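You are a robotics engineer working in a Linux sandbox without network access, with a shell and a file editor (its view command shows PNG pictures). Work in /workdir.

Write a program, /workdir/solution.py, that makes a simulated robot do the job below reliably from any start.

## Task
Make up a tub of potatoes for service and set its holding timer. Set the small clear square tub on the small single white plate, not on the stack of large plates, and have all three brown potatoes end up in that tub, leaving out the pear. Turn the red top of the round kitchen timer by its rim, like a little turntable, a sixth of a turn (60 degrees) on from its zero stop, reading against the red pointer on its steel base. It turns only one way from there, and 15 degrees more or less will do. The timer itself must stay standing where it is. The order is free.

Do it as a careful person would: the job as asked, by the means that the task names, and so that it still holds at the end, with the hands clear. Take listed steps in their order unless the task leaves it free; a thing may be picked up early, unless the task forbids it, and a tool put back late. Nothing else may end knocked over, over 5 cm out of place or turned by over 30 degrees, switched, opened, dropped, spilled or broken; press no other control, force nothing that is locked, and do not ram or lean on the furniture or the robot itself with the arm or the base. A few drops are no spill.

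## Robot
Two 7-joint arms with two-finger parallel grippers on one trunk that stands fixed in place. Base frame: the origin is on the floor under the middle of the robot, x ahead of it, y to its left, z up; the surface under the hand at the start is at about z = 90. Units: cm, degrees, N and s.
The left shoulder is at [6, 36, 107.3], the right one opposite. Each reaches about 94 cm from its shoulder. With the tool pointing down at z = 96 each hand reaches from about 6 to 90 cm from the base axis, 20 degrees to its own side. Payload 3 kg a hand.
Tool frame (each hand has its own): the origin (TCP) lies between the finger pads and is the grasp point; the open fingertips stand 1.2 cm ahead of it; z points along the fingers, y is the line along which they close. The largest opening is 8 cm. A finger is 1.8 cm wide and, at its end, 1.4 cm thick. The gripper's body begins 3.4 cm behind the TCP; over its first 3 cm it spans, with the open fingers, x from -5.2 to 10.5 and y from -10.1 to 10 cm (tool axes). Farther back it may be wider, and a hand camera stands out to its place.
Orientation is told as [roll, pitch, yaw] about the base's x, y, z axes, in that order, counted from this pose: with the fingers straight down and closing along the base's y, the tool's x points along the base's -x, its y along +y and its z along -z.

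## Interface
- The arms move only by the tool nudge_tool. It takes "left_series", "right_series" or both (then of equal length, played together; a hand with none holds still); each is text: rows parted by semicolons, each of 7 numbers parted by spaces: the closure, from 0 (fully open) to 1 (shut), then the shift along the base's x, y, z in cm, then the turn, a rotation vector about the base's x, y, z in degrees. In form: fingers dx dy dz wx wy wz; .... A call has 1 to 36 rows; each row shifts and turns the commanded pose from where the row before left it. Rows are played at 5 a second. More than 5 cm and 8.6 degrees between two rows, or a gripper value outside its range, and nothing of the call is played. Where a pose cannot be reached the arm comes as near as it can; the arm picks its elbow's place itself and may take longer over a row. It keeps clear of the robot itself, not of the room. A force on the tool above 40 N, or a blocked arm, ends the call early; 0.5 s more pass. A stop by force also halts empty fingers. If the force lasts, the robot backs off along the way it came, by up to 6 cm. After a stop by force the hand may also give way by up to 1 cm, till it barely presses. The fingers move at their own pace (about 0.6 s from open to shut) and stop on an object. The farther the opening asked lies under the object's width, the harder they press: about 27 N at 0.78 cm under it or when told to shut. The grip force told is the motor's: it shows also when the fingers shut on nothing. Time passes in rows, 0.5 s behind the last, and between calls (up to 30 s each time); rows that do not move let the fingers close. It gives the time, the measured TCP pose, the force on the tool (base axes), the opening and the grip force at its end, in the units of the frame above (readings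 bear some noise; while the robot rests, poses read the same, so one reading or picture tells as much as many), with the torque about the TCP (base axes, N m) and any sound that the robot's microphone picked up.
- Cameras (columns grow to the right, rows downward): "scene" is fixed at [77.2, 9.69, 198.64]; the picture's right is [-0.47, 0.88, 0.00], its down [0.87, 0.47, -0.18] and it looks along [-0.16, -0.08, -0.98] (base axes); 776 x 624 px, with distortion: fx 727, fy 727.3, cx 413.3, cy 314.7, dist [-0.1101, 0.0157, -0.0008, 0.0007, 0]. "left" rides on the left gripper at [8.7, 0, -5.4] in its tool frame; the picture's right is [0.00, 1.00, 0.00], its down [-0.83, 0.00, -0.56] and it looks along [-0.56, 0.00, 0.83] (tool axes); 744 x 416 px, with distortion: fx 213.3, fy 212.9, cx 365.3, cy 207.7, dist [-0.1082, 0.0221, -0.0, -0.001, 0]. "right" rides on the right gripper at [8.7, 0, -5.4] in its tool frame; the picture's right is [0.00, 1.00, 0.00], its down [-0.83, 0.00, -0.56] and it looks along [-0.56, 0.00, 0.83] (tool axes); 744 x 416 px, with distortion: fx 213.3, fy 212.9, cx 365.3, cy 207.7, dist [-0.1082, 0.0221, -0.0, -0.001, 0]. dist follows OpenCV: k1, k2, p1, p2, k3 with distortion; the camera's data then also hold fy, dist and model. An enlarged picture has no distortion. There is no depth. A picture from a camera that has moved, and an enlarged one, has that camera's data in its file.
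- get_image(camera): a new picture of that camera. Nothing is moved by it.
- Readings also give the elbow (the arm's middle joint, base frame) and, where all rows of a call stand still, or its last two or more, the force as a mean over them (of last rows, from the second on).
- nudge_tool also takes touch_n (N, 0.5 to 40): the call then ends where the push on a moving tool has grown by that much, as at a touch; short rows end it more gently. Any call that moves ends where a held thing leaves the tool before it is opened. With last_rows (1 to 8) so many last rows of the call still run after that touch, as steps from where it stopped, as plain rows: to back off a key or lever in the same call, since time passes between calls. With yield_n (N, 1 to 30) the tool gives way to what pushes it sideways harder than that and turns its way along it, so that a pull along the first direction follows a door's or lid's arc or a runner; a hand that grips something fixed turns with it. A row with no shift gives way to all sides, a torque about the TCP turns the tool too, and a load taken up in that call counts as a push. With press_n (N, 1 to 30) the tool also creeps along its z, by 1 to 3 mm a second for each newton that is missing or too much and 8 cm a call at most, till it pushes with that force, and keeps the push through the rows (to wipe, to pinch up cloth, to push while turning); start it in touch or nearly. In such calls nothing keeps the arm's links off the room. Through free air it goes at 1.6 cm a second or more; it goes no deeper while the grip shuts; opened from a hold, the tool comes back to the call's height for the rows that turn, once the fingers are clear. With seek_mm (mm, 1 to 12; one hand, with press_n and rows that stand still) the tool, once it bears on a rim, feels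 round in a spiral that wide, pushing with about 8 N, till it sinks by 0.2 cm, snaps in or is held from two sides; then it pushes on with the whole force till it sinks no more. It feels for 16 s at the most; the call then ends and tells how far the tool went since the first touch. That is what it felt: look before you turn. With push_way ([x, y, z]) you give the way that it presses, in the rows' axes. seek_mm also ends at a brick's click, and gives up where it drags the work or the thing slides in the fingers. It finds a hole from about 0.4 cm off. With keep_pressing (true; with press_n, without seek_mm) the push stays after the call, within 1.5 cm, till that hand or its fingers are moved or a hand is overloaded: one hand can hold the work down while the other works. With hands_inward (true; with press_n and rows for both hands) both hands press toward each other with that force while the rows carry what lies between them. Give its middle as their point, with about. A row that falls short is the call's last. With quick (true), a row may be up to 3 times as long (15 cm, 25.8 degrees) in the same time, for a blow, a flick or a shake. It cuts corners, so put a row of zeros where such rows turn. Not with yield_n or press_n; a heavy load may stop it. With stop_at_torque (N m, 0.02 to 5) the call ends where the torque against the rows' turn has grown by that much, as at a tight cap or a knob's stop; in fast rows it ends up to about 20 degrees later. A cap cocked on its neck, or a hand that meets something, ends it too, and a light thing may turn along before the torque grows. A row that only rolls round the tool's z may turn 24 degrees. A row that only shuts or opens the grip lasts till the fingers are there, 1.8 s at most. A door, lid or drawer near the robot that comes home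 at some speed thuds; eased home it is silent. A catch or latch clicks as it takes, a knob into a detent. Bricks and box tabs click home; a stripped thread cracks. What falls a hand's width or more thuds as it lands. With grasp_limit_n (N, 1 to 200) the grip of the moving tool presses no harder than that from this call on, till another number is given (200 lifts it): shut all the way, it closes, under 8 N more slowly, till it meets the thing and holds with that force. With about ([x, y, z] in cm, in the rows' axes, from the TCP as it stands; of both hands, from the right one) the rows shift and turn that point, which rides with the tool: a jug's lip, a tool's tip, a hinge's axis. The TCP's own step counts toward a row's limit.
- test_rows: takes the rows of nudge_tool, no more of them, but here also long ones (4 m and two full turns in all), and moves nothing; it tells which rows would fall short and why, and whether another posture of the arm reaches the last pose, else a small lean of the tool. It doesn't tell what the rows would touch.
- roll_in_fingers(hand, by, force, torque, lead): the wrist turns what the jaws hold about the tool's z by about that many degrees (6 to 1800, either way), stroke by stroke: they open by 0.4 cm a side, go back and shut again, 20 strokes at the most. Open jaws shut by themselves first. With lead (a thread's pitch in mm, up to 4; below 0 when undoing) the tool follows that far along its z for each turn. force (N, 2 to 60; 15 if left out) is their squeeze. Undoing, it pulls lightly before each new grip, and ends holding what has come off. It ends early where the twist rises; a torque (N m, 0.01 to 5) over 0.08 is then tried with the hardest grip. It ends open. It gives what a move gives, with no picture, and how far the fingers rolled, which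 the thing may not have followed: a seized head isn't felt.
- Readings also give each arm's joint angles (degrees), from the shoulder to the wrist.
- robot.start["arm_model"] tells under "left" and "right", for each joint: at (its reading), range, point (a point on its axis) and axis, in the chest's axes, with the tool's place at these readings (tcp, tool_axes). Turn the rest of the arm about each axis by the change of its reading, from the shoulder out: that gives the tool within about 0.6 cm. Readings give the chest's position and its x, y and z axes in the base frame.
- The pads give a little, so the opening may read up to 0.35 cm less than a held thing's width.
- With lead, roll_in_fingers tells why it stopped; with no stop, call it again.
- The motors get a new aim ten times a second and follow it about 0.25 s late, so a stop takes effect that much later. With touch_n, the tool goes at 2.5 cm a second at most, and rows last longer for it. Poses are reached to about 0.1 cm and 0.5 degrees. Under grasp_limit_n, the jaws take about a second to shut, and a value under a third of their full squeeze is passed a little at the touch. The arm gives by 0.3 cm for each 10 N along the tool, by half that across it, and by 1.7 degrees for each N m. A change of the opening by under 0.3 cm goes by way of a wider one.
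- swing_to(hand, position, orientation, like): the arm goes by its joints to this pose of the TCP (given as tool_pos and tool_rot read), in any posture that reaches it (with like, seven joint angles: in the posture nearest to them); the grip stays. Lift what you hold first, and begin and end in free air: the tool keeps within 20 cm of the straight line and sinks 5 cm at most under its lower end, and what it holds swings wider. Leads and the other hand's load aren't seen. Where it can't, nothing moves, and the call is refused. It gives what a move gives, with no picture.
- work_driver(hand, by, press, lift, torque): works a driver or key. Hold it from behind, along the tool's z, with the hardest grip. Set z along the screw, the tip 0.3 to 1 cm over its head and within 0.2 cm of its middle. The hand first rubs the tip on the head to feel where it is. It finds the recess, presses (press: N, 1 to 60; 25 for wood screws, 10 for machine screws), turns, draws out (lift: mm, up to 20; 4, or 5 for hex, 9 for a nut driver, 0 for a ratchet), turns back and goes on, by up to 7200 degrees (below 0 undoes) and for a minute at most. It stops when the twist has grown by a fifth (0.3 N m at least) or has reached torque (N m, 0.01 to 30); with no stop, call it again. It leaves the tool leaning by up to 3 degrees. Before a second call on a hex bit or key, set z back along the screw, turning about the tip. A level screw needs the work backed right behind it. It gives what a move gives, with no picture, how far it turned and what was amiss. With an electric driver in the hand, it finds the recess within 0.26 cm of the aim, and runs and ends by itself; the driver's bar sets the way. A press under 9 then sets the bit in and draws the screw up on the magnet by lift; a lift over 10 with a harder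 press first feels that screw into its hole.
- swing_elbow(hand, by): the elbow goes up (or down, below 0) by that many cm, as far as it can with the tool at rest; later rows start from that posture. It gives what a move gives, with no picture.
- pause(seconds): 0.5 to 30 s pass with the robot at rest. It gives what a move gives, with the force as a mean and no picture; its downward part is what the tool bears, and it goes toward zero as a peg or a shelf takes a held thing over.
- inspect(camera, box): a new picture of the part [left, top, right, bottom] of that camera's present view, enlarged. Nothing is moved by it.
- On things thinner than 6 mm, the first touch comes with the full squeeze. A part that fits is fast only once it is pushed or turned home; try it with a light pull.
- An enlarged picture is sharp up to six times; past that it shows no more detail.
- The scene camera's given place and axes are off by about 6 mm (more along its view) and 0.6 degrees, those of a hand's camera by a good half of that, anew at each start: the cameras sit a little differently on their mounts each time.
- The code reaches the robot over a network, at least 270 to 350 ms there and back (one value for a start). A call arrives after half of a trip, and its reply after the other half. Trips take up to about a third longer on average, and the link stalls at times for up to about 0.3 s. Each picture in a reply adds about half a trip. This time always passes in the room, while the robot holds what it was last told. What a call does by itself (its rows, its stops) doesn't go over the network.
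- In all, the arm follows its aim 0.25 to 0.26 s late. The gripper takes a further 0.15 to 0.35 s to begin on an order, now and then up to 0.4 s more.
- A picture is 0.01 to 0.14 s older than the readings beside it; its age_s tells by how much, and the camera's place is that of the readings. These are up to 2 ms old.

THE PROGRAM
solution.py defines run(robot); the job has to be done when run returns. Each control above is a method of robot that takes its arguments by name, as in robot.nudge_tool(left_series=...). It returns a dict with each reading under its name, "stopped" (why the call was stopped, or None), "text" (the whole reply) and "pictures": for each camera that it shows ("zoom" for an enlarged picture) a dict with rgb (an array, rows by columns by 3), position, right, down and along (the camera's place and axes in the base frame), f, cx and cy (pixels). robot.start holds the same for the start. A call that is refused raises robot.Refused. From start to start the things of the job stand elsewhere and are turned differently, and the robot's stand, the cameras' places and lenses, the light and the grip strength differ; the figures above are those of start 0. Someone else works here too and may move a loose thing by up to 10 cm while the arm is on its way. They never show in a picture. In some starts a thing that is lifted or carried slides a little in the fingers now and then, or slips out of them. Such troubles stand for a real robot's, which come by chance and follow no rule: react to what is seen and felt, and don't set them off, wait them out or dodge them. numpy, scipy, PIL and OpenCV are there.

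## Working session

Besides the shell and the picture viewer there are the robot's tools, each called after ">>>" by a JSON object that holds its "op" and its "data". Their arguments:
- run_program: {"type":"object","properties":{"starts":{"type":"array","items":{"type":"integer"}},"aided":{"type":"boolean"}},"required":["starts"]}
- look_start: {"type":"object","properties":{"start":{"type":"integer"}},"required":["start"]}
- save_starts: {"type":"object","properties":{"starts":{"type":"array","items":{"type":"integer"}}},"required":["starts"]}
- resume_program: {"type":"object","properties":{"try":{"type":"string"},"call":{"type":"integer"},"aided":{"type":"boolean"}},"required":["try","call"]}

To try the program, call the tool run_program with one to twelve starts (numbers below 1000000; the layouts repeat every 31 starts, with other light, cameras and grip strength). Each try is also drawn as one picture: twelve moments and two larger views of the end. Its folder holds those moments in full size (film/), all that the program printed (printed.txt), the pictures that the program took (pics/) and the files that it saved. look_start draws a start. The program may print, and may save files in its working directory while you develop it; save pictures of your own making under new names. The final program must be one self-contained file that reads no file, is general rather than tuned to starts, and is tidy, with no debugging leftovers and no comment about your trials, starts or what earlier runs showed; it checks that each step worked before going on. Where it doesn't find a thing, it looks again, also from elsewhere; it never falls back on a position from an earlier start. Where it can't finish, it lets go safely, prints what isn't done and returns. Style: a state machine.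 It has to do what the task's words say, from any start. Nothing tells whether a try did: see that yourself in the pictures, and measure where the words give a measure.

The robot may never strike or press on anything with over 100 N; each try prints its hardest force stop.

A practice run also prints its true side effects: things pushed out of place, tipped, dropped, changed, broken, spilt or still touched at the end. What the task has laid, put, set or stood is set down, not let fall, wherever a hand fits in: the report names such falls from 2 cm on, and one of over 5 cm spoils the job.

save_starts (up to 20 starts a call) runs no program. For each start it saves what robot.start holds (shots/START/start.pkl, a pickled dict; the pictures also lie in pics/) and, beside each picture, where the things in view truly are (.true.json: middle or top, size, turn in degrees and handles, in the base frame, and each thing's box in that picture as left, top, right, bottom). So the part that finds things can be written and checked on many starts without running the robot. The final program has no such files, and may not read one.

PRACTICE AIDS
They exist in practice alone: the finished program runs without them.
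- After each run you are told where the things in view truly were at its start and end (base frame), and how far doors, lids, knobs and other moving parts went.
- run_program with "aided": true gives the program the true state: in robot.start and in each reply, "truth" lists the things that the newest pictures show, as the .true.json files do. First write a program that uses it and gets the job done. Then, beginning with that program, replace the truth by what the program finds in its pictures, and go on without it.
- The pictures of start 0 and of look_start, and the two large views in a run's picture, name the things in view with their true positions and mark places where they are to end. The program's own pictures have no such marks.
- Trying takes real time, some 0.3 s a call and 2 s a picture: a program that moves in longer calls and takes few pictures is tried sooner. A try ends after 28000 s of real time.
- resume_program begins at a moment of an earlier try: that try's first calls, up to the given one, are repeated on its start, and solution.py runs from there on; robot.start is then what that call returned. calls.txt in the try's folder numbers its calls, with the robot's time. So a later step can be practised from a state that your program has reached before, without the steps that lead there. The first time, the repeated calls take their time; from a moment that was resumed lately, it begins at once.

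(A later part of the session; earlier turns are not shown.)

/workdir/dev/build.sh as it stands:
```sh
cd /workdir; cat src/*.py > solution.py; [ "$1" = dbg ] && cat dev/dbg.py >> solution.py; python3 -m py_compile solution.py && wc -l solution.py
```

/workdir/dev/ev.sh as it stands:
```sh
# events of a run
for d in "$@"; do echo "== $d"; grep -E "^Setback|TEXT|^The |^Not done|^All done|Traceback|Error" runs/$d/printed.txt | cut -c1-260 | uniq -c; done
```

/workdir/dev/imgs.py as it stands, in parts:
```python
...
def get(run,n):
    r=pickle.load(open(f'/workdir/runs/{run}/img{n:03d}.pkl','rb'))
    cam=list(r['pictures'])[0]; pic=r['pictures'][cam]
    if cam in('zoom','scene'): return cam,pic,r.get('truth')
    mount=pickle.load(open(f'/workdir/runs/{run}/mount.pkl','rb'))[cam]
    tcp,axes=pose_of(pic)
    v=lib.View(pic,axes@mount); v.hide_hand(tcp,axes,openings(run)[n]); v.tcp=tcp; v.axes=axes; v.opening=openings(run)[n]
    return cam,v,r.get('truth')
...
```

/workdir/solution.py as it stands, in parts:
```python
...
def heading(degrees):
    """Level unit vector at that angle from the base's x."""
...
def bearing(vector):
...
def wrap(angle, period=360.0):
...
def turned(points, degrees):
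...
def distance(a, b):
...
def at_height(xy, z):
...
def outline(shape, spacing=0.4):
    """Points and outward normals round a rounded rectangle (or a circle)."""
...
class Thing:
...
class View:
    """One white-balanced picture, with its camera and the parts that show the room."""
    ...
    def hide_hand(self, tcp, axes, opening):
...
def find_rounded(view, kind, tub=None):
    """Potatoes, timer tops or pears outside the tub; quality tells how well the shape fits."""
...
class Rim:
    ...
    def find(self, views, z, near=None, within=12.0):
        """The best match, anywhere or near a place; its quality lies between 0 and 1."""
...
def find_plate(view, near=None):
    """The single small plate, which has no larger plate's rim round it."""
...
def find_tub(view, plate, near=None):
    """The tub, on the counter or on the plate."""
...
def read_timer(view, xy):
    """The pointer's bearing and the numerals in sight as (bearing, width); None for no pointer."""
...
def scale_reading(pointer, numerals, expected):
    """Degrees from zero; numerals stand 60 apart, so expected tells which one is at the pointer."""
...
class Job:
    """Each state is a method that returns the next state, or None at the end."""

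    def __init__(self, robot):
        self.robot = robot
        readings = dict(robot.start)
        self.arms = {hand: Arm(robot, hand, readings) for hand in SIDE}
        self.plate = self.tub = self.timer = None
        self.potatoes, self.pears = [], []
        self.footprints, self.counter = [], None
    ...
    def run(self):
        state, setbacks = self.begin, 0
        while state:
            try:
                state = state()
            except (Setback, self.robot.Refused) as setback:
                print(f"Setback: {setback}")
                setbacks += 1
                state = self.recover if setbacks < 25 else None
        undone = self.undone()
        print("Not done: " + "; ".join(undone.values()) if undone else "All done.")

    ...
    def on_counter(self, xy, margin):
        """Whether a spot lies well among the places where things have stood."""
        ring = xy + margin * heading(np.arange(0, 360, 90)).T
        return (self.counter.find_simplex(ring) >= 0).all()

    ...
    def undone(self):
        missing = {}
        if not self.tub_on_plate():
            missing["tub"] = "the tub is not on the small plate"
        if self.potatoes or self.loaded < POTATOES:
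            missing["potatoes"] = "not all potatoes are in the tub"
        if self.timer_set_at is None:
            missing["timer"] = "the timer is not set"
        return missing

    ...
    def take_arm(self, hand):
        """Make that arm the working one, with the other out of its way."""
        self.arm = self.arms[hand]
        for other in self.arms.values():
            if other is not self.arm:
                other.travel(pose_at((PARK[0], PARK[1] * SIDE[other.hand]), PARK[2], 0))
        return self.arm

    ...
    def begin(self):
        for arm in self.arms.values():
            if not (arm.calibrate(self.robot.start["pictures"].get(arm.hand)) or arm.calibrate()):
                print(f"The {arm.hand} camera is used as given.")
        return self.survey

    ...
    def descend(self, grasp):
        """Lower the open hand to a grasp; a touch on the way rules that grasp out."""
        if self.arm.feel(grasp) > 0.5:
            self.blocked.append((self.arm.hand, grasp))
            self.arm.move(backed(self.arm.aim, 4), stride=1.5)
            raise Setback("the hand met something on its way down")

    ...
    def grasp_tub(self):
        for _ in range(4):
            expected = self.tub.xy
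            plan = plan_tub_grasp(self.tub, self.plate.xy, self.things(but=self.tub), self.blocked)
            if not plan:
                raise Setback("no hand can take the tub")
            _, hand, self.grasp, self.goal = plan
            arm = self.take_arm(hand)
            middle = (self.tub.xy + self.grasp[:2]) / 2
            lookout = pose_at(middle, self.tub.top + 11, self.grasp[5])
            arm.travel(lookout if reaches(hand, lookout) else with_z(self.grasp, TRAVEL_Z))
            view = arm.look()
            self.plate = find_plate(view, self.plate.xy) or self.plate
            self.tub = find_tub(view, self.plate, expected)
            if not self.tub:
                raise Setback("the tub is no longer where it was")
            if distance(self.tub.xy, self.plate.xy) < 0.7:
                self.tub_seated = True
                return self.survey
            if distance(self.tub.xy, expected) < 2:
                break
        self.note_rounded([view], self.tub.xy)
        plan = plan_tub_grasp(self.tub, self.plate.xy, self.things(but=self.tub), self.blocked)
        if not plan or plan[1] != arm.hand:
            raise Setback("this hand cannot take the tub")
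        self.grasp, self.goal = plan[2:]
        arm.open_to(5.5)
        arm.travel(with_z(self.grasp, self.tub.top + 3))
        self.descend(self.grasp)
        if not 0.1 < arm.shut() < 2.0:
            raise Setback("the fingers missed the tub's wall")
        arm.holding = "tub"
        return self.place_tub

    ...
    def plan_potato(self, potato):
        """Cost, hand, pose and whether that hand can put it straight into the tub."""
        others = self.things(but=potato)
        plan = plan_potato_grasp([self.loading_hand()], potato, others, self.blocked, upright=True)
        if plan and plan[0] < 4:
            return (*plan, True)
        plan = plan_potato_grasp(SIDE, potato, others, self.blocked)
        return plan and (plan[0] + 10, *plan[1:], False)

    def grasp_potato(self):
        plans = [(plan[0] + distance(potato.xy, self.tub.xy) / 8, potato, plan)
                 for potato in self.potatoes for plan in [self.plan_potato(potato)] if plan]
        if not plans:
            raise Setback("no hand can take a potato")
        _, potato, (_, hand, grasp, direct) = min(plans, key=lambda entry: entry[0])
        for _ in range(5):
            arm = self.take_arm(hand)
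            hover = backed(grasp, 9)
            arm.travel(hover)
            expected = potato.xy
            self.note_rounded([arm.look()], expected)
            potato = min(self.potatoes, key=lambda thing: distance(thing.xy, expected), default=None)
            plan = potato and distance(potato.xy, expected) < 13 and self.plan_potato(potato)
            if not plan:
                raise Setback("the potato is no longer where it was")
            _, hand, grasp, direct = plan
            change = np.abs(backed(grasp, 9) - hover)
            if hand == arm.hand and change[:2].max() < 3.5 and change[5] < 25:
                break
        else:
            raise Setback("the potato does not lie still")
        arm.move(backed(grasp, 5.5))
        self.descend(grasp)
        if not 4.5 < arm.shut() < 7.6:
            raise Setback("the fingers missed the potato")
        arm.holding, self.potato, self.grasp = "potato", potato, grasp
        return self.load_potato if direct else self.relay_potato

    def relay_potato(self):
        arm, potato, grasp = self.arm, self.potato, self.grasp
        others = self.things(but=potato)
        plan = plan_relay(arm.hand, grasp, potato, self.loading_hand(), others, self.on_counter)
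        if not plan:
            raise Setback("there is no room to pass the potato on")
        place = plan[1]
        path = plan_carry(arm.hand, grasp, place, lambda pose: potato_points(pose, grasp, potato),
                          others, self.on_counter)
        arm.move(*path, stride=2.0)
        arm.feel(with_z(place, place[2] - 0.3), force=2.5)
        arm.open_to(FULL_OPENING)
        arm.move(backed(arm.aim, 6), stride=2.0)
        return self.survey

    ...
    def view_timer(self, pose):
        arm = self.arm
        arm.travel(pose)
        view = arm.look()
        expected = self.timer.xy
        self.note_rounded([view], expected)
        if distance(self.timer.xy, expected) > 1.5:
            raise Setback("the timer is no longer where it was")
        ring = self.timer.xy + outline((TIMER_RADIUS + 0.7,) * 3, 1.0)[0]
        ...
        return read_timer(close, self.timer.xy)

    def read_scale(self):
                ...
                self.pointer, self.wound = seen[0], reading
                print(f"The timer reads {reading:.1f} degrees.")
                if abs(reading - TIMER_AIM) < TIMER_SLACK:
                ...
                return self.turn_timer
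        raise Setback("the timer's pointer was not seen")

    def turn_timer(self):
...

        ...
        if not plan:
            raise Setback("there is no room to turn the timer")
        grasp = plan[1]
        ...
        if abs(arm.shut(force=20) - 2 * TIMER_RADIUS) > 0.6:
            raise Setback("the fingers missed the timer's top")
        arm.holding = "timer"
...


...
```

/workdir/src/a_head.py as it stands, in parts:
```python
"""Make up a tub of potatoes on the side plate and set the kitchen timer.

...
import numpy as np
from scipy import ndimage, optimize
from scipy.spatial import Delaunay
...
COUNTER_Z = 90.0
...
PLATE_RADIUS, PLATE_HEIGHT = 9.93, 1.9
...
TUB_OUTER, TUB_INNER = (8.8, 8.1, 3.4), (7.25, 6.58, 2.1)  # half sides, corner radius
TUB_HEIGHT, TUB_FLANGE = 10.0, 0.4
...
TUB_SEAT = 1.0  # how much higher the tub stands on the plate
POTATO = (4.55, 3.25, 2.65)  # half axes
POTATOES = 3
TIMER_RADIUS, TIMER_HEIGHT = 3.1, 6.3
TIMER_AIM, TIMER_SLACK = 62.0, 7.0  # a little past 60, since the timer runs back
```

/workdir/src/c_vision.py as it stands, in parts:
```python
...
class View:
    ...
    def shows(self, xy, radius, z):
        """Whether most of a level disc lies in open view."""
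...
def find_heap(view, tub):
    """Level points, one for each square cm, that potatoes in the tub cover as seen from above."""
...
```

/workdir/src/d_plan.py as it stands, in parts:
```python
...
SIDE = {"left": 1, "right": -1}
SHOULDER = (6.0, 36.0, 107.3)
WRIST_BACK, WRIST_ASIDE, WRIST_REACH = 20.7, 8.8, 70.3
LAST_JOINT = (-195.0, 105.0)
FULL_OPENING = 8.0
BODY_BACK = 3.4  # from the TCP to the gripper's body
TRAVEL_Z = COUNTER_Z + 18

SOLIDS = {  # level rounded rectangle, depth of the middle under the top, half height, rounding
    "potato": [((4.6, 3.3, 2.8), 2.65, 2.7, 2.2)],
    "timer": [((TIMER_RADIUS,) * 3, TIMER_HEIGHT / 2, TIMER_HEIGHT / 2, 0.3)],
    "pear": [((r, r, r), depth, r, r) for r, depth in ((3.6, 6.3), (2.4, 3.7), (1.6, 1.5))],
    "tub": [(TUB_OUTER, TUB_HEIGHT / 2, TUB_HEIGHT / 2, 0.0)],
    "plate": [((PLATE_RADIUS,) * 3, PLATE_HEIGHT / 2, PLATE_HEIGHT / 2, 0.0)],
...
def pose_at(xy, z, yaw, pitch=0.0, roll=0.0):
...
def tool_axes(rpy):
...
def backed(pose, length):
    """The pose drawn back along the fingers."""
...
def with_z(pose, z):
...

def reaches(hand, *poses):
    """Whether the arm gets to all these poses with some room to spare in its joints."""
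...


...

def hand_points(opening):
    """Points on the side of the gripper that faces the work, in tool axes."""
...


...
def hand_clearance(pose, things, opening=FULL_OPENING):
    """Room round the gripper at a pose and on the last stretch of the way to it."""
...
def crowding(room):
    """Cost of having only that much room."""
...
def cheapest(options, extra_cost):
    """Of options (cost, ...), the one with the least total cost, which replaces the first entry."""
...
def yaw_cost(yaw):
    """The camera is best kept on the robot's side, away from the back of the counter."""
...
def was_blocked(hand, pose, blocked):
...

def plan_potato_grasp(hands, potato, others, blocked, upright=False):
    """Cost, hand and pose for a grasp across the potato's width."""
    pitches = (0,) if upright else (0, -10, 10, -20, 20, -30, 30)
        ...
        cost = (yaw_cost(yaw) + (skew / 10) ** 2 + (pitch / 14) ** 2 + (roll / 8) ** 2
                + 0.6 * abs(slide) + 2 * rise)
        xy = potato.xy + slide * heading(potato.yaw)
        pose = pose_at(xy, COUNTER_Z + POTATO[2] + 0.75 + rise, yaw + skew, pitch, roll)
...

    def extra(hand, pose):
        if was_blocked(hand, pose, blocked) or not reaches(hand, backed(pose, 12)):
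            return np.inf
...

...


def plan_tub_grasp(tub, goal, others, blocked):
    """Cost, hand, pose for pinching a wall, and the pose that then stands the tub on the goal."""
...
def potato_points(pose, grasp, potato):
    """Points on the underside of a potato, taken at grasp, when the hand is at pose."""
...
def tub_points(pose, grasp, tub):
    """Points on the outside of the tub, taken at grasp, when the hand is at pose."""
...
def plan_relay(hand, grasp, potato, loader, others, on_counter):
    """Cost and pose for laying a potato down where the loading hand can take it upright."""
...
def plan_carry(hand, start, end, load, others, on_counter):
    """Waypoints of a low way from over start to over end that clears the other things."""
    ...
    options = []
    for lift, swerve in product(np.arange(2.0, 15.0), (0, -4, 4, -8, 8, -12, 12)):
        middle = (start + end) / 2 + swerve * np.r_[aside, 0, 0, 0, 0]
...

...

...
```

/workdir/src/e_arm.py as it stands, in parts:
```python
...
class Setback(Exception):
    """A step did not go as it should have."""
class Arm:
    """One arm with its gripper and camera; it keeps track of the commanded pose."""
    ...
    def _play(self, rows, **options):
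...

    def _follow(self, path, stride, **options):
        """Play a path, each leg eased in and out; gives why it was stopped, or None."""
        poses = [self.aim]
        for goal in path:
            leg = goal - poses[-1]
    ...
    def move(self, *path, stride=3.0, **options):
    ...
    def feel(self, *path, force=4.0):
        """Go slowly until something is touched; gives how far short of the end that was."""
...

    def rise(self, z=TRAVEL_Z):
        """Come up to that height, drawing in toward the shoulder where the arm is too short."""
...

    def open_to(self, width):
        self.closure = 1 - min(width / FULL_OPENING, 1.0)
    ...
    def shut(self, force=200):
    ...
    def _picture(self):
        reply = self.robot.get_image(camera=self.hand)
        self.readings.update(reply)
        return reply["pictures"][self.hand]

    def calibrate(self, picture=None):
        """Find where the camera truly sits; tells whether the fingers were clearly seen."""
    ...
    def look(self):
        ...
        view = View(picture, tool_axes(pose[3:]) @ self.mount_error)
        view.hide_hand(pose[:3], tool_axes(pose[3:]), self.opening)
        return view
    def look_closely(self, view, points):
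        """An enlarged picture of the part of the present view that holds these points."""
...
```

```bash
cd /workdir && python3 - <<'E'
def cut(s,a,b,new):
    i=s.index(a); j=s.index(b,i) if b else len(s)
    return s[:i]+new+s[j:]
s=open('src/a_head.py').read()
s=s.replace("from scipy import ndimage, optimize","from scipy import ndimage")
s=s.replace('''TIMER_AIM, TIMER_SLACK = 62.0, 7.0  # a little past 60, since the timer runs back''','''TIMER_GOAL, TIMER_SLACK = 60.0, 7.0
TIMER_RATE = 0.1  # degrees a second that it runs back
TIMER_LEAD = 3.0  # what it runs back during the last checks''')
open('src/a_head.py','w').write(s)

s=open('src/d_plan.py').read()
s=s.replace("TRAVEL_Z = COUNTER_Z + 18\n","CAMERA = (8.7, 0.0, -5.4)\nTRAVEL_Z = COUNTER_Z + 18\n")
s=cut(s,'def reaches(','def hand_points(','''def shoulder(hand):
    return np.multiply(SHOULDER, (1, SIDE[hand], 1))


def overreach(hand, pose):
    """How far beyond the arm's length a pose lies."""
    fingers = tool_axes(pose[3:])[:, 2]
    span = shoulder(hand) - (pose[:3] - WRIST_BACK * fingers)
    along = span @ fingers
    return np.hypot(np.linalg.norm(span - along * fingers) - WRIST_ASIDE, along) - WRIST_REACH


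def reaches(hand, *poses):
    """Whether the arm gets to all these poses with some room to spare in its joints."""
    for pose in poses:
        last_joint = SIDE[hand] * (pose[5] - bearing(pose[:2] - shoulder(hand)[:2]))
        if overreach(hand, pose) > 0 or not LAST_JOINT[0] < last_joint < LAST_JOINT[1]:
            return False
    return True


def drawn_in(hand, pose):
    """The pose, brought toward the shoulder as far as the arm's length demands."""
    inward = heading(bearing(shoulder(hand)[:2] - pose[:2]))
    return pose + 1.1 * max(overreach(hand, pose), 0) * np.r_[inward, 0, 0, 0, 0]


def yaws_along(direction):
    """All hand yaws at which the fingers close across a direction."""
    return wrap(direction, 180) + np.array([-180, 0, 180])


def overhead(hand, tub):
    """Pose from which the camera looks down into the tub."""
    for pitch, short in ((15, 2.0), (8, 3.5), (0, 5.0)):
        camera = np.r_[tub.xy - (short, 0), tub.top + 14.5]
        pose = np.r_[camera - tool_axes((0, pitch, 0)) @ CAMERA, 0, pitch, 0]
        if reaches(hand, pose):
            break
    return drawn_in(hand, pose)


''')
s=s.replace('''def plan_potato_grasp(hands, potato, others, blocked, upright=False):
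    """Cost, hand and pose for a grasp across the potato's width."""''','''def plan_potato_grasp(hands, potato, others, blocked, upright=False, present=None):
    """Cost, hand and pose for a grasp across the potato's width, if possible near the present yaw."""''')
s=s.replace('''                + 0.6 * abs(slide) + 2 * rise)
''','''                + 0.6 * abs(slide) + 2 * rise + 3 * (present is not None and abs(yaw - present) > 90))
''')
s=s.replace("if was_blocked(hand, pose, blocked) or not reaches(hand, backed(pose, 12)):","if was_blocked(hand, pose, blocked) or not reaches(hand, backed(pose, 9)):")
s=s.replace("for lift, swerve in product(np.arange(2.0, 15.0),","for lift, swerve in product(np.arange(2.5, 15.0),")
s+='''

def plan_drops(tub, heap, yaw):
    """Places and yaws, best first, for letting a potato down into the tub beside those in it.

    The fingers close along a diagonal of the tub, where they have the most room.
    """
    corner = bearing(np.subtract(TUB_INNER[:2], TUB_INNER[2]))
    offsets = (-2.1, 2.1) if len(heap) < 65 else (-1.0, 0.0, 1.0)
    options = []
    for sign, offset in product((-1, 1), offsets):
        diagonal = wrap(tub.yaw + sign * corner - 90, 180)
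        xy = tub.xy + offset * heading(diagonal + 90)
        beneath = np.linalg.norm(turned(heap - xy, -diagonal) / POTATO[:2], axis=1) < 1
        options.append((beneath.sum() + abs(diagonal - yaw) / 100, xy, diagonal))
    return [option[1:] for option in sorted(options, key=lambda option: option[0])]
'''
open('src/d_plan.py','w').write(s)

s=open('src/e_arm.py').read()
s=s.replace('''    def _follow(self, path, stride, **options):
        """Play a path, each leg eased in and out; gives why it was stopped, or None."""
        poses = [self.aim]
''','''    def _follow(self, path, stride, dwell=0, **options):
        """Play a path, each leg eased in and out; gives why it was stopped, or None."""
        poses = [self.aim] * (1 + dwell)
''')
s=cut(s,'    def rise(','    def open_to(','''    def rise(self):
        if self.aim[2] < TRAVEL_Z - 0.5:
            self.move(drawn_in(self.hand, with_z(self.aim, TRAVEL_Z)))

    def travel(self, goal):
        """Take the hand to a pose, above the things on the counter and within the arm's reach."""
        self.rise()
        way = np.linspace(self.aim, with_z(goal, max(TRAVEL_Z, goal[2])), 5)[1:]
        if all(overreach(self.hand, pose) <= 0 for pose in way):
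            way = way[-1:]
        self.move(*[drawn_in(self.hand, pose) for pose in way], goal)

    def untwist(self):
        """Bring the upper arm back to its plain posture if it has drifted round; in free air only."""
        joints = list(self.readings[f"{self.hand}_joint angles"])
        if abs(joints[2]) > 25:
            joints[:3] = joints[0] + joints[2], 0.0, 0.0
            self.readings.update(self.robot.swing_to(
                hand=self.hand, position=self.aim[:3].tolist(), orientation=wrap(self.aim[3:]).tolist(),
                like=joints))

    def settle(self):
        """Stand still a moment, and forget a thing that is no longer between the fingers."""
        self._play(np.zeros((2, 6)))
        if self.opening < 0.15:
            self.holding = None

''')
s=s.replace('''        reply = self.robot.get_image(camera=self.hand)
        self.readings.update(reply)
        return reply["pictures"][self.hand]
''','''        return self.robot.get_image(camera=self.hand)["pictures"][self.hand]
''')
s=s.replace("view.hide_hand(pose[:3], tool_axes(pose[3:]), self.opening)","view.hide_hand(pose[:3], tool_axes(pose[3:]), self.opening, self.holding == \"potato\")")
open('src/e_arm.py','w').write(s)
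E
cat > src/f_job.py <<'EOF'


# ----------------------------------------------------------- state machine

PARK = (54.0, 40.0, COUNTER_Z + 28)
LOOKOUTS = (  # x, y, z of the left hand and of the right hand
    ((57, 22, COUNTER_Z + 30), (57, -20, COUNTER_Z + 30)),
    ((66, 8, COUNTER_Z + 27), (64, -34, COUNTER_Z + 27)),
    ((54, 38, COUNTER_Z + 27), (64, -2, COUNTER_Z + 27)),
)
TRIES = {"tub": 6, "potatoes": 18, "timer": 6}
MOST_SETBACKS = 25
MOVED = 2.5  # a thing seen farther than this from its known place has been moved


def followed(known, found):
    """What is known of a thing, unless a new sight of it shows that it has been moved."""
    return found if found and (not known or distance(found.xy, known.xy) > MOVED) else known


class Job:
    """Each state is a method that returns the next state, or None at the end."""

    def __init__(self, robot):
        self.robot = robot
        self.readings = dict(robot.start)
        self.arms = {hand: Arm(robot, hand, self.readings) for hand in SIDE}
        self.plate = self.tub = self.timer = None
        self.potatoes, self.pears = [], []  # outside the tub
        self.footprints, self.counter = [], None
        self.tub_checked = None  # the tub as last seen from straight above, if untouched since
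        self.heap, self.loaded = np.empty((0, 2)), 0
        self.pointer, self.wound, self.read_at = None, 0.0, None
        self.blocked, self.tries = [], Counter()
        self.arm = self.grasp = self.goal = self.potato = None

    def run(self):
        state, setbacks = self.begin, 0
        while state:
            try:
                state = state()
            except (Setback, self.robot.Refused) as setback:
                print(f"Setback: {setback}")
                setbacks += 1
                if setbacks >= MOST_SETBACKS:
                    self.tries.update(TRIES)
                state = self.recover if setbacks < MOST_SETBACKS + 5 else None
        undone = self.undone()
        print("Not done: " + "; ".join(undone.values()) if undone else "All done.")

    # What is known

    def things(self, but=None):
        known = [self.plate, self.tub, self.timer, *self.potatoes, *self.pears]
        return [thing for thing in known if thing and thing is not but]

    def on_counter(self, xy, margin):
        """Whether a spot lies well among the places where things have stood."""
        ring = xy + margin * heading(np.arange(0, 360, 90)).T
        return (self.counter.find_simplex(ring) >= 0).all()

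    def tub_off_centre(self):
        return distance(self.tub.xy, self.plate.xy) if self.tub and self.plate else np.inf

    def timer_now(self):
        elapsed = 0.0 if self.read_at is None else self.readings["time"] - self.read_at
        return max(0.0, self.wound - TIMER_RATE * elapsed)

    def undone(self):
        missing = {}
        if self.tub_off_centre() > (3.0 if self.loaded else 1.2 + 0.3 * self.tries["tub"]):
            missing["tub"] = "the tub is not on the small plate"
        if self.potatoes or self.loaded < POTATOES:
            missing["potatoes"] = "not all potatoes are in the tub"
        if self.read_at is None or abs(self.timer_now() - TIMER_GOAL) > TIMER_SLACK:
            missing["timer"] = "the timer is not set"
        return missing

    def note_rounded(self, views, within=np.inf):
        """Bring the potatoes, the timer and the pear up to date, that far round the cameras."""
        def merged(kind, known):
            found = [(thing.quality - distance(view.position, at_height(thing.xy, COUNTER_Z)) / 200, thing)
                     for view in views for thing in find_rounded(view, kind, self.tub)
                     if thing.quality > 0.45 and distance(view.position[:2], thing.xy) < within]
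            kept = []
            for _, thing in sorted(found, key=lambda entry: -entry[0]):
                if all(distance(thing.xy, other.xy) > 4.5 for other in kept):
                    better = [old for old in known
                              if distance(old.xy, thing.xy) < MOVED and old.quality > thing.quality + 0.2]
                    kept.append(better[0] if better else thing)
            unseen = [old for old in known if not any(
                distance(view.position[:2], old.xy) < within - 2 and view.shows(old.xy, 3, old.top - 2)
                for view in views)]
            return kept + [old for old in unseen if all(distance(old.xy, new.xy) > 4.5 for new in kept)]

        self.potatoes = merged("potato", self.potatoes)
        self.pears = merged("pear", self.pears) or self.pears
        self.timer = next(iter(merged("timer", [self.timer] if self.timer else [])), None)

    def note_plate_and_tub(self, views):
        """Follow each in the view that is nearest to it, or search all views for it."""
        def sight(known, find):
            if known:
                view = min(views, key=lambda view: distance(view.position[:2], known.xy))
                return followed(known, find(view, known.xy))
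            found = [(thing.quality - distance(view.position[:2], thing.xy) / 150, thing)
                     for view in views for thing in [find(view, None)] if thing]
            return max(found, key=lambda entry: entry[0])[1] if found else None

        self.plate = sight(self.plate, find_plate)
        self.tub = sight(self.tub, lambda view, near: find_tub(view, self.plate, near))

    def take_arm(self, hand):
        """Make that arm the working one, with the other out of its way."""
        self.arm = self.arms[hand]
        for other in self.arms.values():
            if other is not self.arm:
                other.travel(pose_at((PARK[0], PARK[1] * SIDE[other.hand]), PARK[2], 0))
        return self.arm

    def nearest_hand(self, thing):
        return "left" if thing.xy[1] > 0 else "right"

    # Looking and deciding

    def begin(self):
        for arm in self.arms.values():
            if not (arm.calibrate(self.robot.start["pictures"].get(arm.hand)) or arm.calibrate()):
                print(f"The {arm.hand} camera is used as given.")
        return self.survey

    def survey(self):
        """Look over the counter with both hands, from further places while something is missing."""
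        views = []
        for stations in LOOKOUTS:
            goals = {hand: pose_at(spot, spot[2], 0) for hand, spot in zip(SIDE, stations)}
            for arm in sorted(self.arms.values(),
                              key=lambda arm: SIDE[arm.hand] * (arm.aim[1] - goals[arm.hand][1])):
                arm.travel(goals[arm.hand])
                arm.untwist()
            views += [arm.look() for arm in self.arms.values()]
            self.note_plate_and_tub(views[-2:])
            if stations is LOOKOUTS[-1]:
                views.append(View(self.robot.get_image(camera="scene")["pictures"]["scene"]))
            self.potatoes = []
            self.note_rounded(views)
            if self.plate and self.tub and self.timer and len(self.potatoes) + self.loaded >= POTATOES:
                break
        self.footprints += [thing.xy + 0.7 * turned(outline(SOLIDS[thing.kind][0][0], 2.0)[0], thing.yaw)
                            for thing in self.things()]
        self.counter = Delaunay(np.vstack(self.footprints)) if self.footprints else None
        return self.decide

    def decide(self):
        if self.tub and self.tub is not self.tub_checked and self.tries["checks"] < 30:
            return self.check_tub
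        undone = self.undone()
        for task, possible, state in (
                ("tub", self.tub and self.plate, self.grasp_tub),
                ("potatoes", self.tub and self.potatoes, self.grasp_potato),
                ("timer", self.timer, self.read_scale)):
            if task in undone and possible and self.tries[task] < TRIES[task]:
                self.tries[task] += 1
                return state
        return None

    def recover(self):
        """Put back what is held, let go and come up."""
        for arm in self.arms.values():
            if arm.holding:
                arm.settle()
            if arm.holding in ("tub", "potato"):
                self.put_back(arm)
            if arm.closure == 1.0:
                arm.open_to(5.5 if arm.holding == "tub" else FULL_OPENING)
            arm.rise()
            if arm.closure:
                arm.open_to(FULL_OPENING)
        return self.survey

    def put_back(self, arm):
        """Set a held thing down where it was taken, or after another setback where it is."""
        grasp, self.grasp = self.grasp, None
        if grasp is not None:
            arm.move(with_z(grasp, max(arm.aim[2], grasp[2] + 1)), stride=1.5)
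        lowest = COUNTER_Z + (POTATO[2] if arm.holding == "potato" else TUB_HEIGHT - 3)
        arm.feel(with_z(arm.aim, lowest), force=2.5)

    def descend(self, grasp):
        """Lower the open hand to a grasp; a touch on the way rules that grasp out."""
        if self.arm.feel(backed(grasp, 5.5), grasp) > 0.5:
            self.blocked.append((self.arm.hand, grasp))
            self.arm.move(backed(self.arm.aim, 4), stride=1.5)
            raise Setback("the hand met something on its way down")

    # The tub

    def view_tub(self):
        """Look into the tub from straight above and count what it holds."""
        for _ in range(3):
            expected = self.tub.xy
            self.arm.travel(overhead(self.arm.hand, self.tub))
            view = self.arm.look()
            if self.plate and view.shows(self.plate.xy, PLATE_RADIUS, self.plate.top):
                self.plate = followed(self.plate, find_plate(view, self.plate.xy))
            self.tub = self.tub_checked = find_tub(view, self.plate, expected)
            if not self.tub:
                raise Setback("the tub is no longer where it was")
            if distance(self.tub.xy, expected) < MOVED:
                break
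        heap = find_heap(view, self.tub)
        if len(heap) < 15:
            self.loaded = 0
        elif len(heap) > len(self.heap) + 8:
            self.loaded += 1
        self.heap = heap

    def check_tub(self):
        self.tries["checks"] += 1
        if self.tub_off_centre() > PLATE_RADIUS and not self.loaded and self.tries["checks"] == 1:
            self.tub_checked = self.tub
            return self.decide
        if self.arm is None or not reaches(self.arm.hand, pose_at(self.tub.xy + (4, 0), TRAVEL_Z, 0)):
            self.arm = self.arms[self.nearest_hand(self.tub)]
        self.take_arm(self.arm.hand)
        self.view_tub()
        return self.survey

    def grasp_tub(self):
        def plan():
            best = plan_tub_grasp(self.tub, self.plate.xy, self.things(but=self.tub), self.blocked)
            if not best:
                raise Setback("no hand can take the tub")
            return best[1:]

        self.take_arm(plan()[0])
        self.view_tub()
        if "tub" not in self.undone():
            return self.survey
        hand, self.grasp, self.goal = plan()
        if hand != self.arm.hand:
            return self.survey
        self.arm.open_to(5.5)
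        self.arm.travel(backed(self.grasp, 9))
        self.tub_checked = None
        self.descend(self.grasp)
        if not 0.15 < self.arm.shut() < 2.0:
            raise Setback("the fingers missed the tub's wall")
        self.arm.holding = "tub"
        return self.place_tub

    def place_tub(self):
        arm, tub, grasp = self.arm, self.tub, self.grasp
        path = plan_carry(arm.hand, grasp, self.goal, lambda pose: tub_points(pose, grasp, tub),
                          self.things(but=tub), self.on_counter)
        arm.move(*path, stride=1.5)
        plate = followed(self.plate, find_plate(arm.look(), self.plate.xy))
        goal = self.goal + np.r_[plate.xy - self.plate.xy, 0, 0, 0, 0]
        self.plate = plate
        arm.move(with_z(goal, arm.aim[2]), stride=1.5)
        arm.feel(with_z(goal, goal[2] - 1.5), force=3.0)
        self.tub = Thing("tub", plate.xy, tub.yaw + goal[5] - grasp[5], COUNTER_Z + TUB_SEAT + TUB_HEIGHT)
        arm.open_to(5.0)
        arm.move(backed(arm.aim, 5), stride=1.5)
        arm.rise()
        arm.open_to(FULL_OPENING)
        return self.check_tub

    # The potatoes

    def plan_potato(self, potato, present=None):
        """Cost, hand, pose and whether that hand can put it straight into the tub."""
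        others = self.things(but=potato)
        plan = plan_potato_grasp([self.nearest_hand(self.tub)], potato, others, self.blocked, True, present)
        if plan and plan[0] < (4 if present is None else 7):
            return (*plan, True)
        plan = plan_potato_grasp(SIDE, potato, others, self.blocked, False, present)
        return plan and (plan[0] + 10, *plan[1:], False)

    def grasp_potato(self):
        plans = [(plan[0] + distance(potato.xy, self.tub.xy) / 8, potato, plan)
                 for potato in self.potatoes for plan in [self.plan_potato(potato)] if plan]
        if not plans:
            raise Setback("no hand can take a potato")
        _, potato, (_, hand, grasp, direct) = min(plans, key=lambda entry: entry[0])
        for looks_left in (3, 2, 1, 0):
            arm = self.take_arm(hand)
            change = np.abs(backed(grasp, 9) - arm.aim)
            if looks_left < 3 and change[:2].max() < 3.5 and change[5] < 25:
                break
            arm.travel(backed(grasp, 9))
            if not looks_left:
                break
            expected = potato.xy
            self.note_rounded([arm.look()], within=26)
            potato = min(self.potatoes, key=lambda thing: distance(thing.xy, expected), default=None)
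            plan = potato and distance(potato.xy, expected) < 13 and self.plan_potato(potato, grasp[5])
            if not plan:
                raise Setback("the potato is no longer where it was")
            _, hand, grasp, direct = plan
        self.descend(grasp)
        if not 4.5 < arm.shut() < 7.6:
            raise Setback("the fingers missed the potato")
        arm.holding, self.potato, self.grasp = "potato", potato, grasp
        return self.load_potato if direct else self.relay_potato

    def relay_potato(self):
        """Lay the potato down where the hand that reaches the tub can take it."""
        arm, potato, grasp = self.arm, self.potato, self.grasp
        others = self.things(but=potato)
        plan = plan_relay(arm.hand, grasp, potato, self.nearest_hand(self.tub), others, self.on_counter)
        if not plan:
            raise Setback("there is no room to pass the potato on")
        place = plan[1]
        path = plan_carry(arm.hand, grasp, place, lambda pose: potato_points(pose, grasp, potato),
                          others, self.on_counter)
        arm.move(*path, stride=2.0)
        arm.feel(with_z(place, place[2] - 0.3), force=2.5)
        arm.open_to(FULL_OPENING)
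        arm.move(backed(arm.aim, 6), stride=2.0)
        return self.survey

    def load_potato(self):
        arm, tub = self.arm, self.tub
        drops = plan_drops(tub, self.heap, self.grasp[5])
        above = pose_at(tub.xy, tub.top + 6.5, drops[0][1])
        self.tub_checked = None
        arm.move(drawn_in(arm.hand, with_z(self.grasp, above[2])), above, stride=2.5)
        seen = find_tub(arm.look(), self.plate, tub.xy)
        if not seen:
            arm.move(pose_at(tub.xy + (3, 0), tub.top + 14, 0), stride=2.5)
            seen = find_tub(arm.look(), self.plate, tub.xy)
            arm.move(above, stride=2.5)
        if not seen or distance(seen.xy, tub.xy) > MOVED:
            self.tub = seen
            raise Setback("the tub is no longer where it was")
        touches = []
        for xy, yaw in drops[:3]:
            touches.append((self.lower_into_tub(xy, yaw), xy, yaw))
            if touches[-1][0] < tub.top + 0.2:
                break
        else:
            depth, xy, yaw = min(touches, key=lambda touch: touch[0])
            if depth > tub.top + 2.5:
                raise Setback("the potato does not go into the tub")
            self.lower_into_tub(xy, yaw)
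        arm.open_to(arm.opening + 0.7)
        arm.rise()
        arm.open_to(FULL_OPENING)
        return self.check_tub

    def lower_into_tub(self, xy, yaw):
        """Let the held potato down until something touches; gives the height reached."""
        arm, top = self.arm, self.tub.top
        entry = pose_at((xy + self.tub.xy) / 2, top + 5, yaw)
        arm.move(with_z(arm.aim, max(arm.aim[2], entry[2])), entry)
        arm.feel(pose_at(xy, top, yaw), pose_at(xy, top - BODY_BACK + 0.25, yaw), force=2.5)
        return arm.aim[2]

    # The timer

    def view_timer(self, pose):
        """Look at the timer from that pose and make sure of its place."""
        self.arm.travel(pose)
        view, expected = self.arm.look(), self.timer.xy
        self.note_rounded([view], within=26)
        if not self.timer or distance(self.timer.xy, expected) > 1.5:
            self.pointer = None
            raise Setback("the timer is no longer where it was")
        return view

    def read_scale(self):
        """Look round the timer for the pointer and read the scale against it."""
        arm = self.take_arm(self.nearest_hand(self.timer))
        outward = bearing(self.timer.xy - shoulder(arm.hand)[:2])
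        yaws = list(outward + SIDE[arm.hand] * np.linspace(LAST_JOINT[1] - 5, LAST_JOINT[0] + 5, 6))
        if self.pointer is not None:
            facing = self.pointer + np.array([180, -180])
            yaws = [*facing, *sorted(yaws, key=lambda yaw: abs(wrap(yaw - facing[0])))]
        for yaw in yaws:
            pose = pose_at(self.timer.xy - 3 * heading(yaw), COUNTER_Z + 13.5, yaw)
            if not reaches(arm.hand, pose):
                continue
            view = self.view_timer(pose)
            ring = self.timer.xy + outline((TIMER_RADIUS + 0.7,) * 3, 1.0)[0]
            close = arm.look_closely(view, np.vstack([at_height(ring, COUNTER_Z + z) for z in (0, 7)]))
            seen = read_timer(close, self.timer.xy)
            reading = seen and scale_reading(*seen, self.wound)
            if reading is not None:
                self.pointer, self.wound, self.read_at = seen[0], reading, self.readings["time"]
                print(f"The timer reads {reading:.1f} degrees.")
                is_set = abs(reading - TIMER_GOAL - TIMER_LEAD) < TIMER_SLACK - TIMER_LEAD
                return self.survey if is_set else self.turn_timer
        raise Setback("the timer's pointer was not seen")

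    def turn_timer(self):
        """Turn the top by its rim, pressing lightly so that the base stays as it stands."""
        self.tries["timer"] += 1
        if self.tries["timer"] > TRIES["timer"]:
            return self.survey
        arm, turn = self.arm, self.timer_now() - TIMER_GOAL - TIMER_LEAD - 2
        others = self.things(but=self.timer)
        options = [(abs(yaw - arm.aim[5] + turn / 2) / 100 + yaw_cost(yaw),
                    pose_at(self.timer.xy, COUNTER_Z + 5.3, yaw)) for yaw in range(-200, 200, 10)]

        def extra(grasp):
            poses = [grasp + (0, 0, 0, 0, 0, share * turn) for share in np.linspace(0, 1, 6)]
            if was_blocked(arm.hand, grasp, self.blocked) or not reaches(arm.hand, *poses):
                return np.inf
            return crowding(min(hand_clearance(pose, others) for pose in poses))

        plan = cheapest(options, extra)
        if not plan:
            raise Setback("there is no room to turn the timer")
        grasp = plan[1]
        self.view_timer(backed(grasp, 8))
        grasp[:2] = self.timer.xy
        self.descend(grasp)
        if abs(arm.shut(force=20) - 2 * TIMER_RADIUS) > 0.6:
            raise Setback("the fingers missed the timer's top")
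        arm.holding = "timer"
        self.wound, self.read_at = self.timer_now() - turn, None
        arm.move(grasp + (0, 0, 0, 0, 0, turn), stride=1.6, dwell=6, press_n=6)
        arm.open_to(FULL_OPENING)
        arm.move(backed(arm.aim, 8), stride=2.0)
        return self.read_scale


def run(robot):
    Job(robot).run()
EOF
cat > dev/dbg.py <<'EOF'


# ---- development logging
import pickle as _pk, time as _tm
class _Spy:
    def __init__(s, r): s._r=r; s.start=r.start; s.Refused=r.Refused; s.n=0; s.truth=None
    def __getattr__(s, name):
        f=getattr(s._r,name)
        def g(**kw):
            rep=f(**kw); s.n+=1
            if name in('nudge_tool','swing_to'):
                h=kw.get('hand') or ('left' if 'left_series' in kw else 'right')
                j=rep[h+'_joint angles']
                print(f"   [{s.n}] t{rep['time']} {h[0]} {rep[h+'_tool_pos']} {rep[h+'_tool_rot']} F{rep[h+'_force']} T{rep[h+'_wrist_torque']} w{rep[h+'_gripper_width']} q{j[0]:.0f},{j[1]:.0f},{j[2]:.0f}", 'SWING' if name=='swing_to' else {k:v for k,v in kw.items() if 'series' not in k} or '', (rep['stopped'] or '')[:250], rep.get('sound',''))
                extra=[l for l in rep['text'].split('\n') if not l.startswith(('time','left_','right_','chest','left joints','right joints','stopped in'))]
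                if extra: print('      TEXT',extra)
            if name in('get_image','inspect'):
                s.truth=rep.get('truth')
                _pk.dump({k:v for k,v in rep.items()},open(f'img{s.n:03d}.pkl','wb'))
                if name=='get_image': print(f"   [{s.n}] image {kw['camera']}", ' '.join(f"{t['name'].split()[-1]}{t['centre']}y{t.get('yaw',t.get('now'))}t{t.get('tilt','')}".replace(' ','') for t in (s.truth or []) if t['name'] in('clear tub','side plate','potato','dial','kitchen timer','pear')))
            return rep
        return g
def run(robot):
    job=Job(_Spy(robot))
    for name in [n for n in dir(Job) if n in 'begin survey decide recover search grasp_tub place_tub check_tub grasp_potato relay_potato load_potato nudge_potato read_scale turn_timer finish'.split()]:
        def wrapm(f,name=name):
            def g():
                t=_tm.process_time(); print('STATE',name,'| loaded',job.loaded,'heap',len(job.heap),'|',' '.join(f"{k.kind}({k.xy[0]:.1f},{k.xy[1]:.1f},{k.yaw:.0f},q{k.quality:.2f})" for k in job.things() if name!='survey' or k.kind in('tub','plate')))
                try: return f()
                finally:
                    print('   cpu %.1f'%(_tm.process_time()-t))
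                    if name=='begin': _pk.dump({h:a.mount_error for h,a in job.arms.items()},open('mount.pkl','wb'))
            return g
        setattr(job,name,wrapm(getattr(job,name)))
    job.run()
EOF
dev/build.sh dbg; python3 -m pyflakes solution.py 2>&1 | head
```

```text
1321 solution.py
python3.13: No module named pyflakes
```

>>> {"op": "run_program", "data": {"starts": [1022,2001], "aided": true}}

```text
start 1022: the program ran to its end; ended at 319 s after 141 calls; force stops 0; side effects: none; picture: runs/009_start1022/film.png
truly, at the start (base frame, cm): clear tub middle [68.6, -5.3, 95.0], turned -86.0 degrees; side plate middle [69.0, -26.0, 91.0], turned 180.0 degrees; potato middle [75.1, 15.6, 92.6], turned -3.0 degrees; potato middle [65.6, 25.1, 92.6], turned 178.0 degrees; potato middle [77.0, 27.0, 92.6], turned 180.0 degrees; dial middle [57.0, 16.5, 94.8], turned to 0.0 degrees (shut 0.0, open 355.0); pear middle [65.0, 37.0, 94.9], turned 180.0 degrees; kitchen timer middle [57.0, 16.5, 91.7], turned 4.0 degrees
truly, at the end (base frame, cm): clear tub middle [68.9, -26.1, 96.2], turned -87.0 degrees; side plate middle [69.1, -26.0, 91.0], turned -179.0 degrees; potato middle [67.1, -28.6, 94.2], turned -35.0 degrees; potato middle [68.4, -27.3, 98.7], turned 147.0 degrees; potato middle [70.5, -23.4, 94.5], turned 137.0 degrees; dial middle [57.2, 16.4, 94.8], turned to 59.2 degrees (shut 0.0, open 355.0); kitchen timer middle [57.2, 16.4, 91.7], turned 0.0 degrees; pear middle [65.0, 37.0, 94.9], turned 180.0 degrees
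truly, parts that move: dial turns from 0 (shut) to 355 (open) degrees: 0 at the start, 0 to 61.1 on the way, 59.2 at the end; left clean ware counter sliding door slides from 0 (shut) to 590 (open) mm: 0 at the start, 0 to 0 on the way, 0 at the end
imer[57.0,16.5,91.7]y4.0t0 pear[65.0,37.0,94.9]y180.0t0
   [128] t292.3 l [56.9, 16.24, 95.3] [0.3, 0.2, 79.8] F[-0.8, 0.0, -0.5] T[-0.03, 0.01, 0.03] w7.99 q15,9,6 {'touch_n': 4.0}  
   [129] t294.5 l [56.89, 16.24, 95.32] [0.3, 0.2, 79.8] F[0.3, -0.5, -0.2] T[0.04, -0.03, 0.02] w6.15 q15,9,6 {'grasp_limit_n': 20}  
   [130] t300.1 l [56.94, 16.28, 95.31] [0.3, 0.3, 15.2] F[-1.8, 0.6, 7.0] T[0.03, 0.03, 0.0] w6.15 q10,9,11 {'press_n': 6}  
   [131] t302.2 l [56.94, 16.29, 95.31] [0.3, 0.3, 15.2] F[0.5, 0.0, -1.0] T[0.01, -0.03, -0.01] w8.0 q10,9,11   
   [132] t304.2 l [56.83, 16.23, 103.09] [0.3, 0.3, 15.2] F[0.2, -0.4, 0.5] T[-0.01, -0.03, -0.01] w8.0 q10,2,11   
   cpu 0.4
STATE read_scale | loaded 3 heap 116 | plate(68.8,-26.1,0,q0.82) tub(68.8,-26.1,-87,q0.76) timer(56.9,16.3,164,q0.99) pear(64.5,36.7,-141,q0.70)
   [133] t305.6 l [56.8, 16.31, 107.75] [0.3, 0.3, 15.1] F[-0.3, -0.8, 0.0] T[-0.02, 0.04, 0.0] w8.0 q10,-1,11   
   [134] t309.0 l [56.35, 13.32, 103.26] [0.1, 0.2, 78.5] F[-0.7, -0.9, 0.1] T[-0.01, -0.01, 0.0] w8.0 q12,3,12   
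   [135] image left tub[68.9,-26.1,96.2]y-87.0t1 plate[69.1,-26.0,91.0]y-179.0t0 potato[67.1,-28.6,94.2]y-35.0t7 potato[68.4,-27.3,98.7]y147.0t22 potato[70.5,-23.4,94.5]y137.0t52 dial[57.2,16.4,94.8]y60.1t timer[57.2,16.4,91.7]y0.0t0 pear[65.0,37.0,94.9]y180.0t0
The timer reads 60.0 degrees.
   cpu 0.5
STATE survey | loaded 3 heap 116 | plate(68.8,-26.1,0,q0.82) tub(68.8,-26.1,-87,q0.76)
   [137] t311.8 l [56.33, 13.35, 107.76] [0.1, 0.2, 78.5] F[-0.8, -0.1, -0.2] T[0.01, 0.01, -0.05] w8.0 q12,0,12   
   [138] t315.0 l [56.91, 21.98, 119.83] [0.2, 0.2, -0.1] F[0.1, 0.2, 0.2] T[-0.02, -0.01, -0.02] w8.0 q9,-6,6   
   [139] t317.4 r [57.12, -19.91, 120.04] [-0.2, -0.3, -0.2] F[0.5, 1.3, -0.2] T[-0.01, 0.02, -0.02] w8.01 q8,-5,10   
   [140] image left tub[68.9,-26.1,96.2]y-87.0t1 plate[69.1,-26.0,91.0]y-179.0t0 potato[67.1,-28.6,94.2]y-35.0t7 potato[68.4,-27.3,98.7]y147.0t22 potato[70.5,-23.4,94.5]y137.0t52 dial[57.2,16.4,94.8]y59.2t timer[57.2,16.4,91.7]y0.0t0 pear[65.0,37.0,94.9]y180.0t0
   [141] image right tub[68.9,-26.1,96.2]y-87.0t1 plate[69.1,-26.0,91.0]y-179.0t0 potato[67.1,-28.6,94.2]y-35.0t7 potato[68.4,-27.3,98.7]y147.0t22 potato[70.5,-23.4,94.5]y137.0t52 dial[57.2,16.4,94.8]y59.2t timer[57.2,16.4,91.7]y0.0t0 pear[65.0,37.0,94.9]y180.0t0
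   cpu 1.2
STATE decide | loaded 3 heap 116 | plate(68.8,-26.1,0,q0.82) tub(68.8,-26.1,-87,q0.76) timer(57.0,16.5,175,q0.96) pear(64.6,36.8,-140,q0.70)
   cpu 0.0
All done.

start 2001: the program ran to its end; ended at 342 s after 149 calls; force stops 0; side effects: none; picture: runs/009_start2001/film.png
truly, at the start (base frame, cm): clear tub middle [71.0, -2.0, 95.0], turned 180.0 degrees; side plate middle [69.0, -21.0, 91.0], turned 180.0 degrees; potato middle [75.2, 22.1, 92.6], turned -5.0 degrees; potato middle [62.3, 28.9, 92.6], turned -101.0 degrees; potato middle [77.0, 32.0, 92.6], turned 180.0 degrees; dial middle [66.1, 11.6, 94.8], turned to 0.0 degrees (shut 0.0, open 355.0); pear middle [65.0, 42.0, 94.9], turned 180.0 degrees; kitchen timer middle [66.1, 11.6, 91.7], turned -163.0 degrees
truly, at the end (base frame, cm): clear tub middle [68.8, -21.0, 96.2], turned 177.0 degrees; side plate middle [69.0, -21.0, 91.0], turned 179.0 degrees; potato middle [66.6, -22.5, 94.2], turned -45.0 degrees; potato middle [71.3, -19.0, 94.6], turned 149.0 degrees; potato middle [68.7, -21.6, 99.0], turned 131.0 degrees; dial middle [66.1, 11.4, 94.8], turned to 61.5 degrees (shut 0.0, open 355.0); kitchen timer middle [66.1, 11.4, 91.7], turned -164.0 degrees; pear middle [65.0, 42.0, 94.9], turned 180.0 degrees; drying cloth middle [73.9, -48.1, 90.3]
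truly, parts that move: dial turns from 0 (shut) to 355 (open) degrees: 0 at the start, 0 to 63.3 on the way, 61.5 at the end; left clean ware counter sliding door slides from 0 (shut) to 590 (open) mm: 0 at the start, 0 to 0 on the way, 0 at the end
,91.7]y-163.0t0 pear[65.0,42.0,94.9]y180.0t0
   [136] t317.5 l [66.03, 11.39, 95.14] [0.1, 0.1, -10.2] F[-0.5, 0.4, -0.1] T[-0.03, -0.03, 0.03] w7.98 q10,25,14 {'touch_n': 4.0}  
   [137] t320.0 l [66.02, 11.39, 95.17] [0.1, 0.0, -10.2] F[0.1, 0.7, 0.0] T[-0.02, 0.0, 0.01] w6.11 q10,25,14 {'grasp_limit_n': 20}  
   [138] t325.6 l [66.07, 11.42, 95.18] [0.1, -0.1, -74.6] F[0.8, 0.9, 7.1] T[0.01, 0.15, 0.03] w6.11 q1,26,24 {'press_n': 6}  
   [139] t327.4 l [66.07, 11.43, 95.19] [0.1, -0.1, -74.6] F[-0.3, 0.2, -0.3] T[0.02, 0.0, -0.01] w7.98 q1,26,24   
   [140] t329.4 l [66.04, 11.41, 102.88] [0.1, -0.1, -74.6] F[-0.4, 1.3, -0.3] T[0.0, -0.02, -0.02] w7.98 q0,21,25   
   cpu 0.4
STATE read_scale | loaded 3 heap 115 | plate(68.8,-21.0,0,q0.79) tub(68.8,-21.1,-3,q0.64) timer(66.0,11.6,161,q0.97) pear(64.6,41.8,48,q0.55)
   [141] t330.8 l [66.08, 11.44, 107.44] [0.2, -0.1, -74.6] F[0.4, -0.9, 0.0] T[-0.02, 0.0, 0.0] w7.98 q0,19,26   
   [142] t332.4 l [65.15, 14.17, 103.04] [0.1, -0.1, -74.1] F[0.0, 0.2, -0.6] T[-0.01, 0.02, 0.0] w7.98 q-2,18,25   
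   [143] image left tub[68.8,-21.0,96.2]y177.0t1 plate[69.0,-21.0,91.0]y179.0t0 potato[66.6,-22.5,94.2]y-45.0t2 potato[71.3,-19.0,94.6]y149.0t41 potato[68.7,-21.6,99.0]y131.0t12 dial[66.1,11.4,94.8]y62.4t timer[66.1,11.4,91.7]y-164.0t0 pear[65.0,42.0,94.9]y180.0t0
The timer reads 62.5 degrees.
   cpu 0.7
STATE survey | loaded 3 heap 115 | plate(68.8,-21.0,0,q0.79) tub(68.8,-21.1,-3,q0.64)
   [145] t335.4 l [65.15, 14.2, 107.46] [0.2, -0.1, -74.1] F[0.3, 0.5, 0.1] T[0.0, -0.02, 0.02] w7.98 q-2,15,25   
   [146] t338.6 l [56.93, 21.97, 119.6] [0.1, -0.2, -0.3] F[0.0, 0.2, -0.1] T[0.02, 0.03, -0.02] w7.98 q-5,-7,19   
   [147] t341.0 r [57.13, -20.21, 119.91] [0.0, 0.2, -0.3] F[0.0, -0.2, 0.0] T[0.02, 0.02, 0.02] w7.98 q6,-5,11   
   [148] image left tub[68.8,-21.0,96.2]y177.0t1 plate[69.0,-21.0,91.0]y179.0t0 potato[66.6,-22.5,94.2]y-45.0t2 potato[71.3,-19.0,94.6]y149.0t41 potato[68.7,-21.6,99.0]y131.0t12 dial[66.1,11.4,94.8]y61.6t timer[66.1,11.4,91.7]y-164.0t0 pear[65.0,42.0,94.9]y180.0t0
   [149] image right tub[68.8,-21.0,96.2]y177.0t1 plate[69.0,-21.0,91.0]y179.0t0 potato[66.6,-22.5,94.2]y-45.0t2 potato[71.3,-19.0,94.6]y149.0t41 potato[68.7,-21.6,99.0]y131.0t12 dial[66.1,11.4,94.8]y61.5t timer[66.1,11.4,91.7]y-164.0t0 pear[65.0,42.0,94.9]y180.0t0
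   cpu 1.3
STATE decide | loaded 3 heap 115 | plate(68.8,-21.0,0,q0.79) tub(68.8,-21.1,-3,q0.64) timer(66.1,11.4,120,q0.94) pear(64.6,41.8,49,q0.54)
   cpu 0.0
All done.
```

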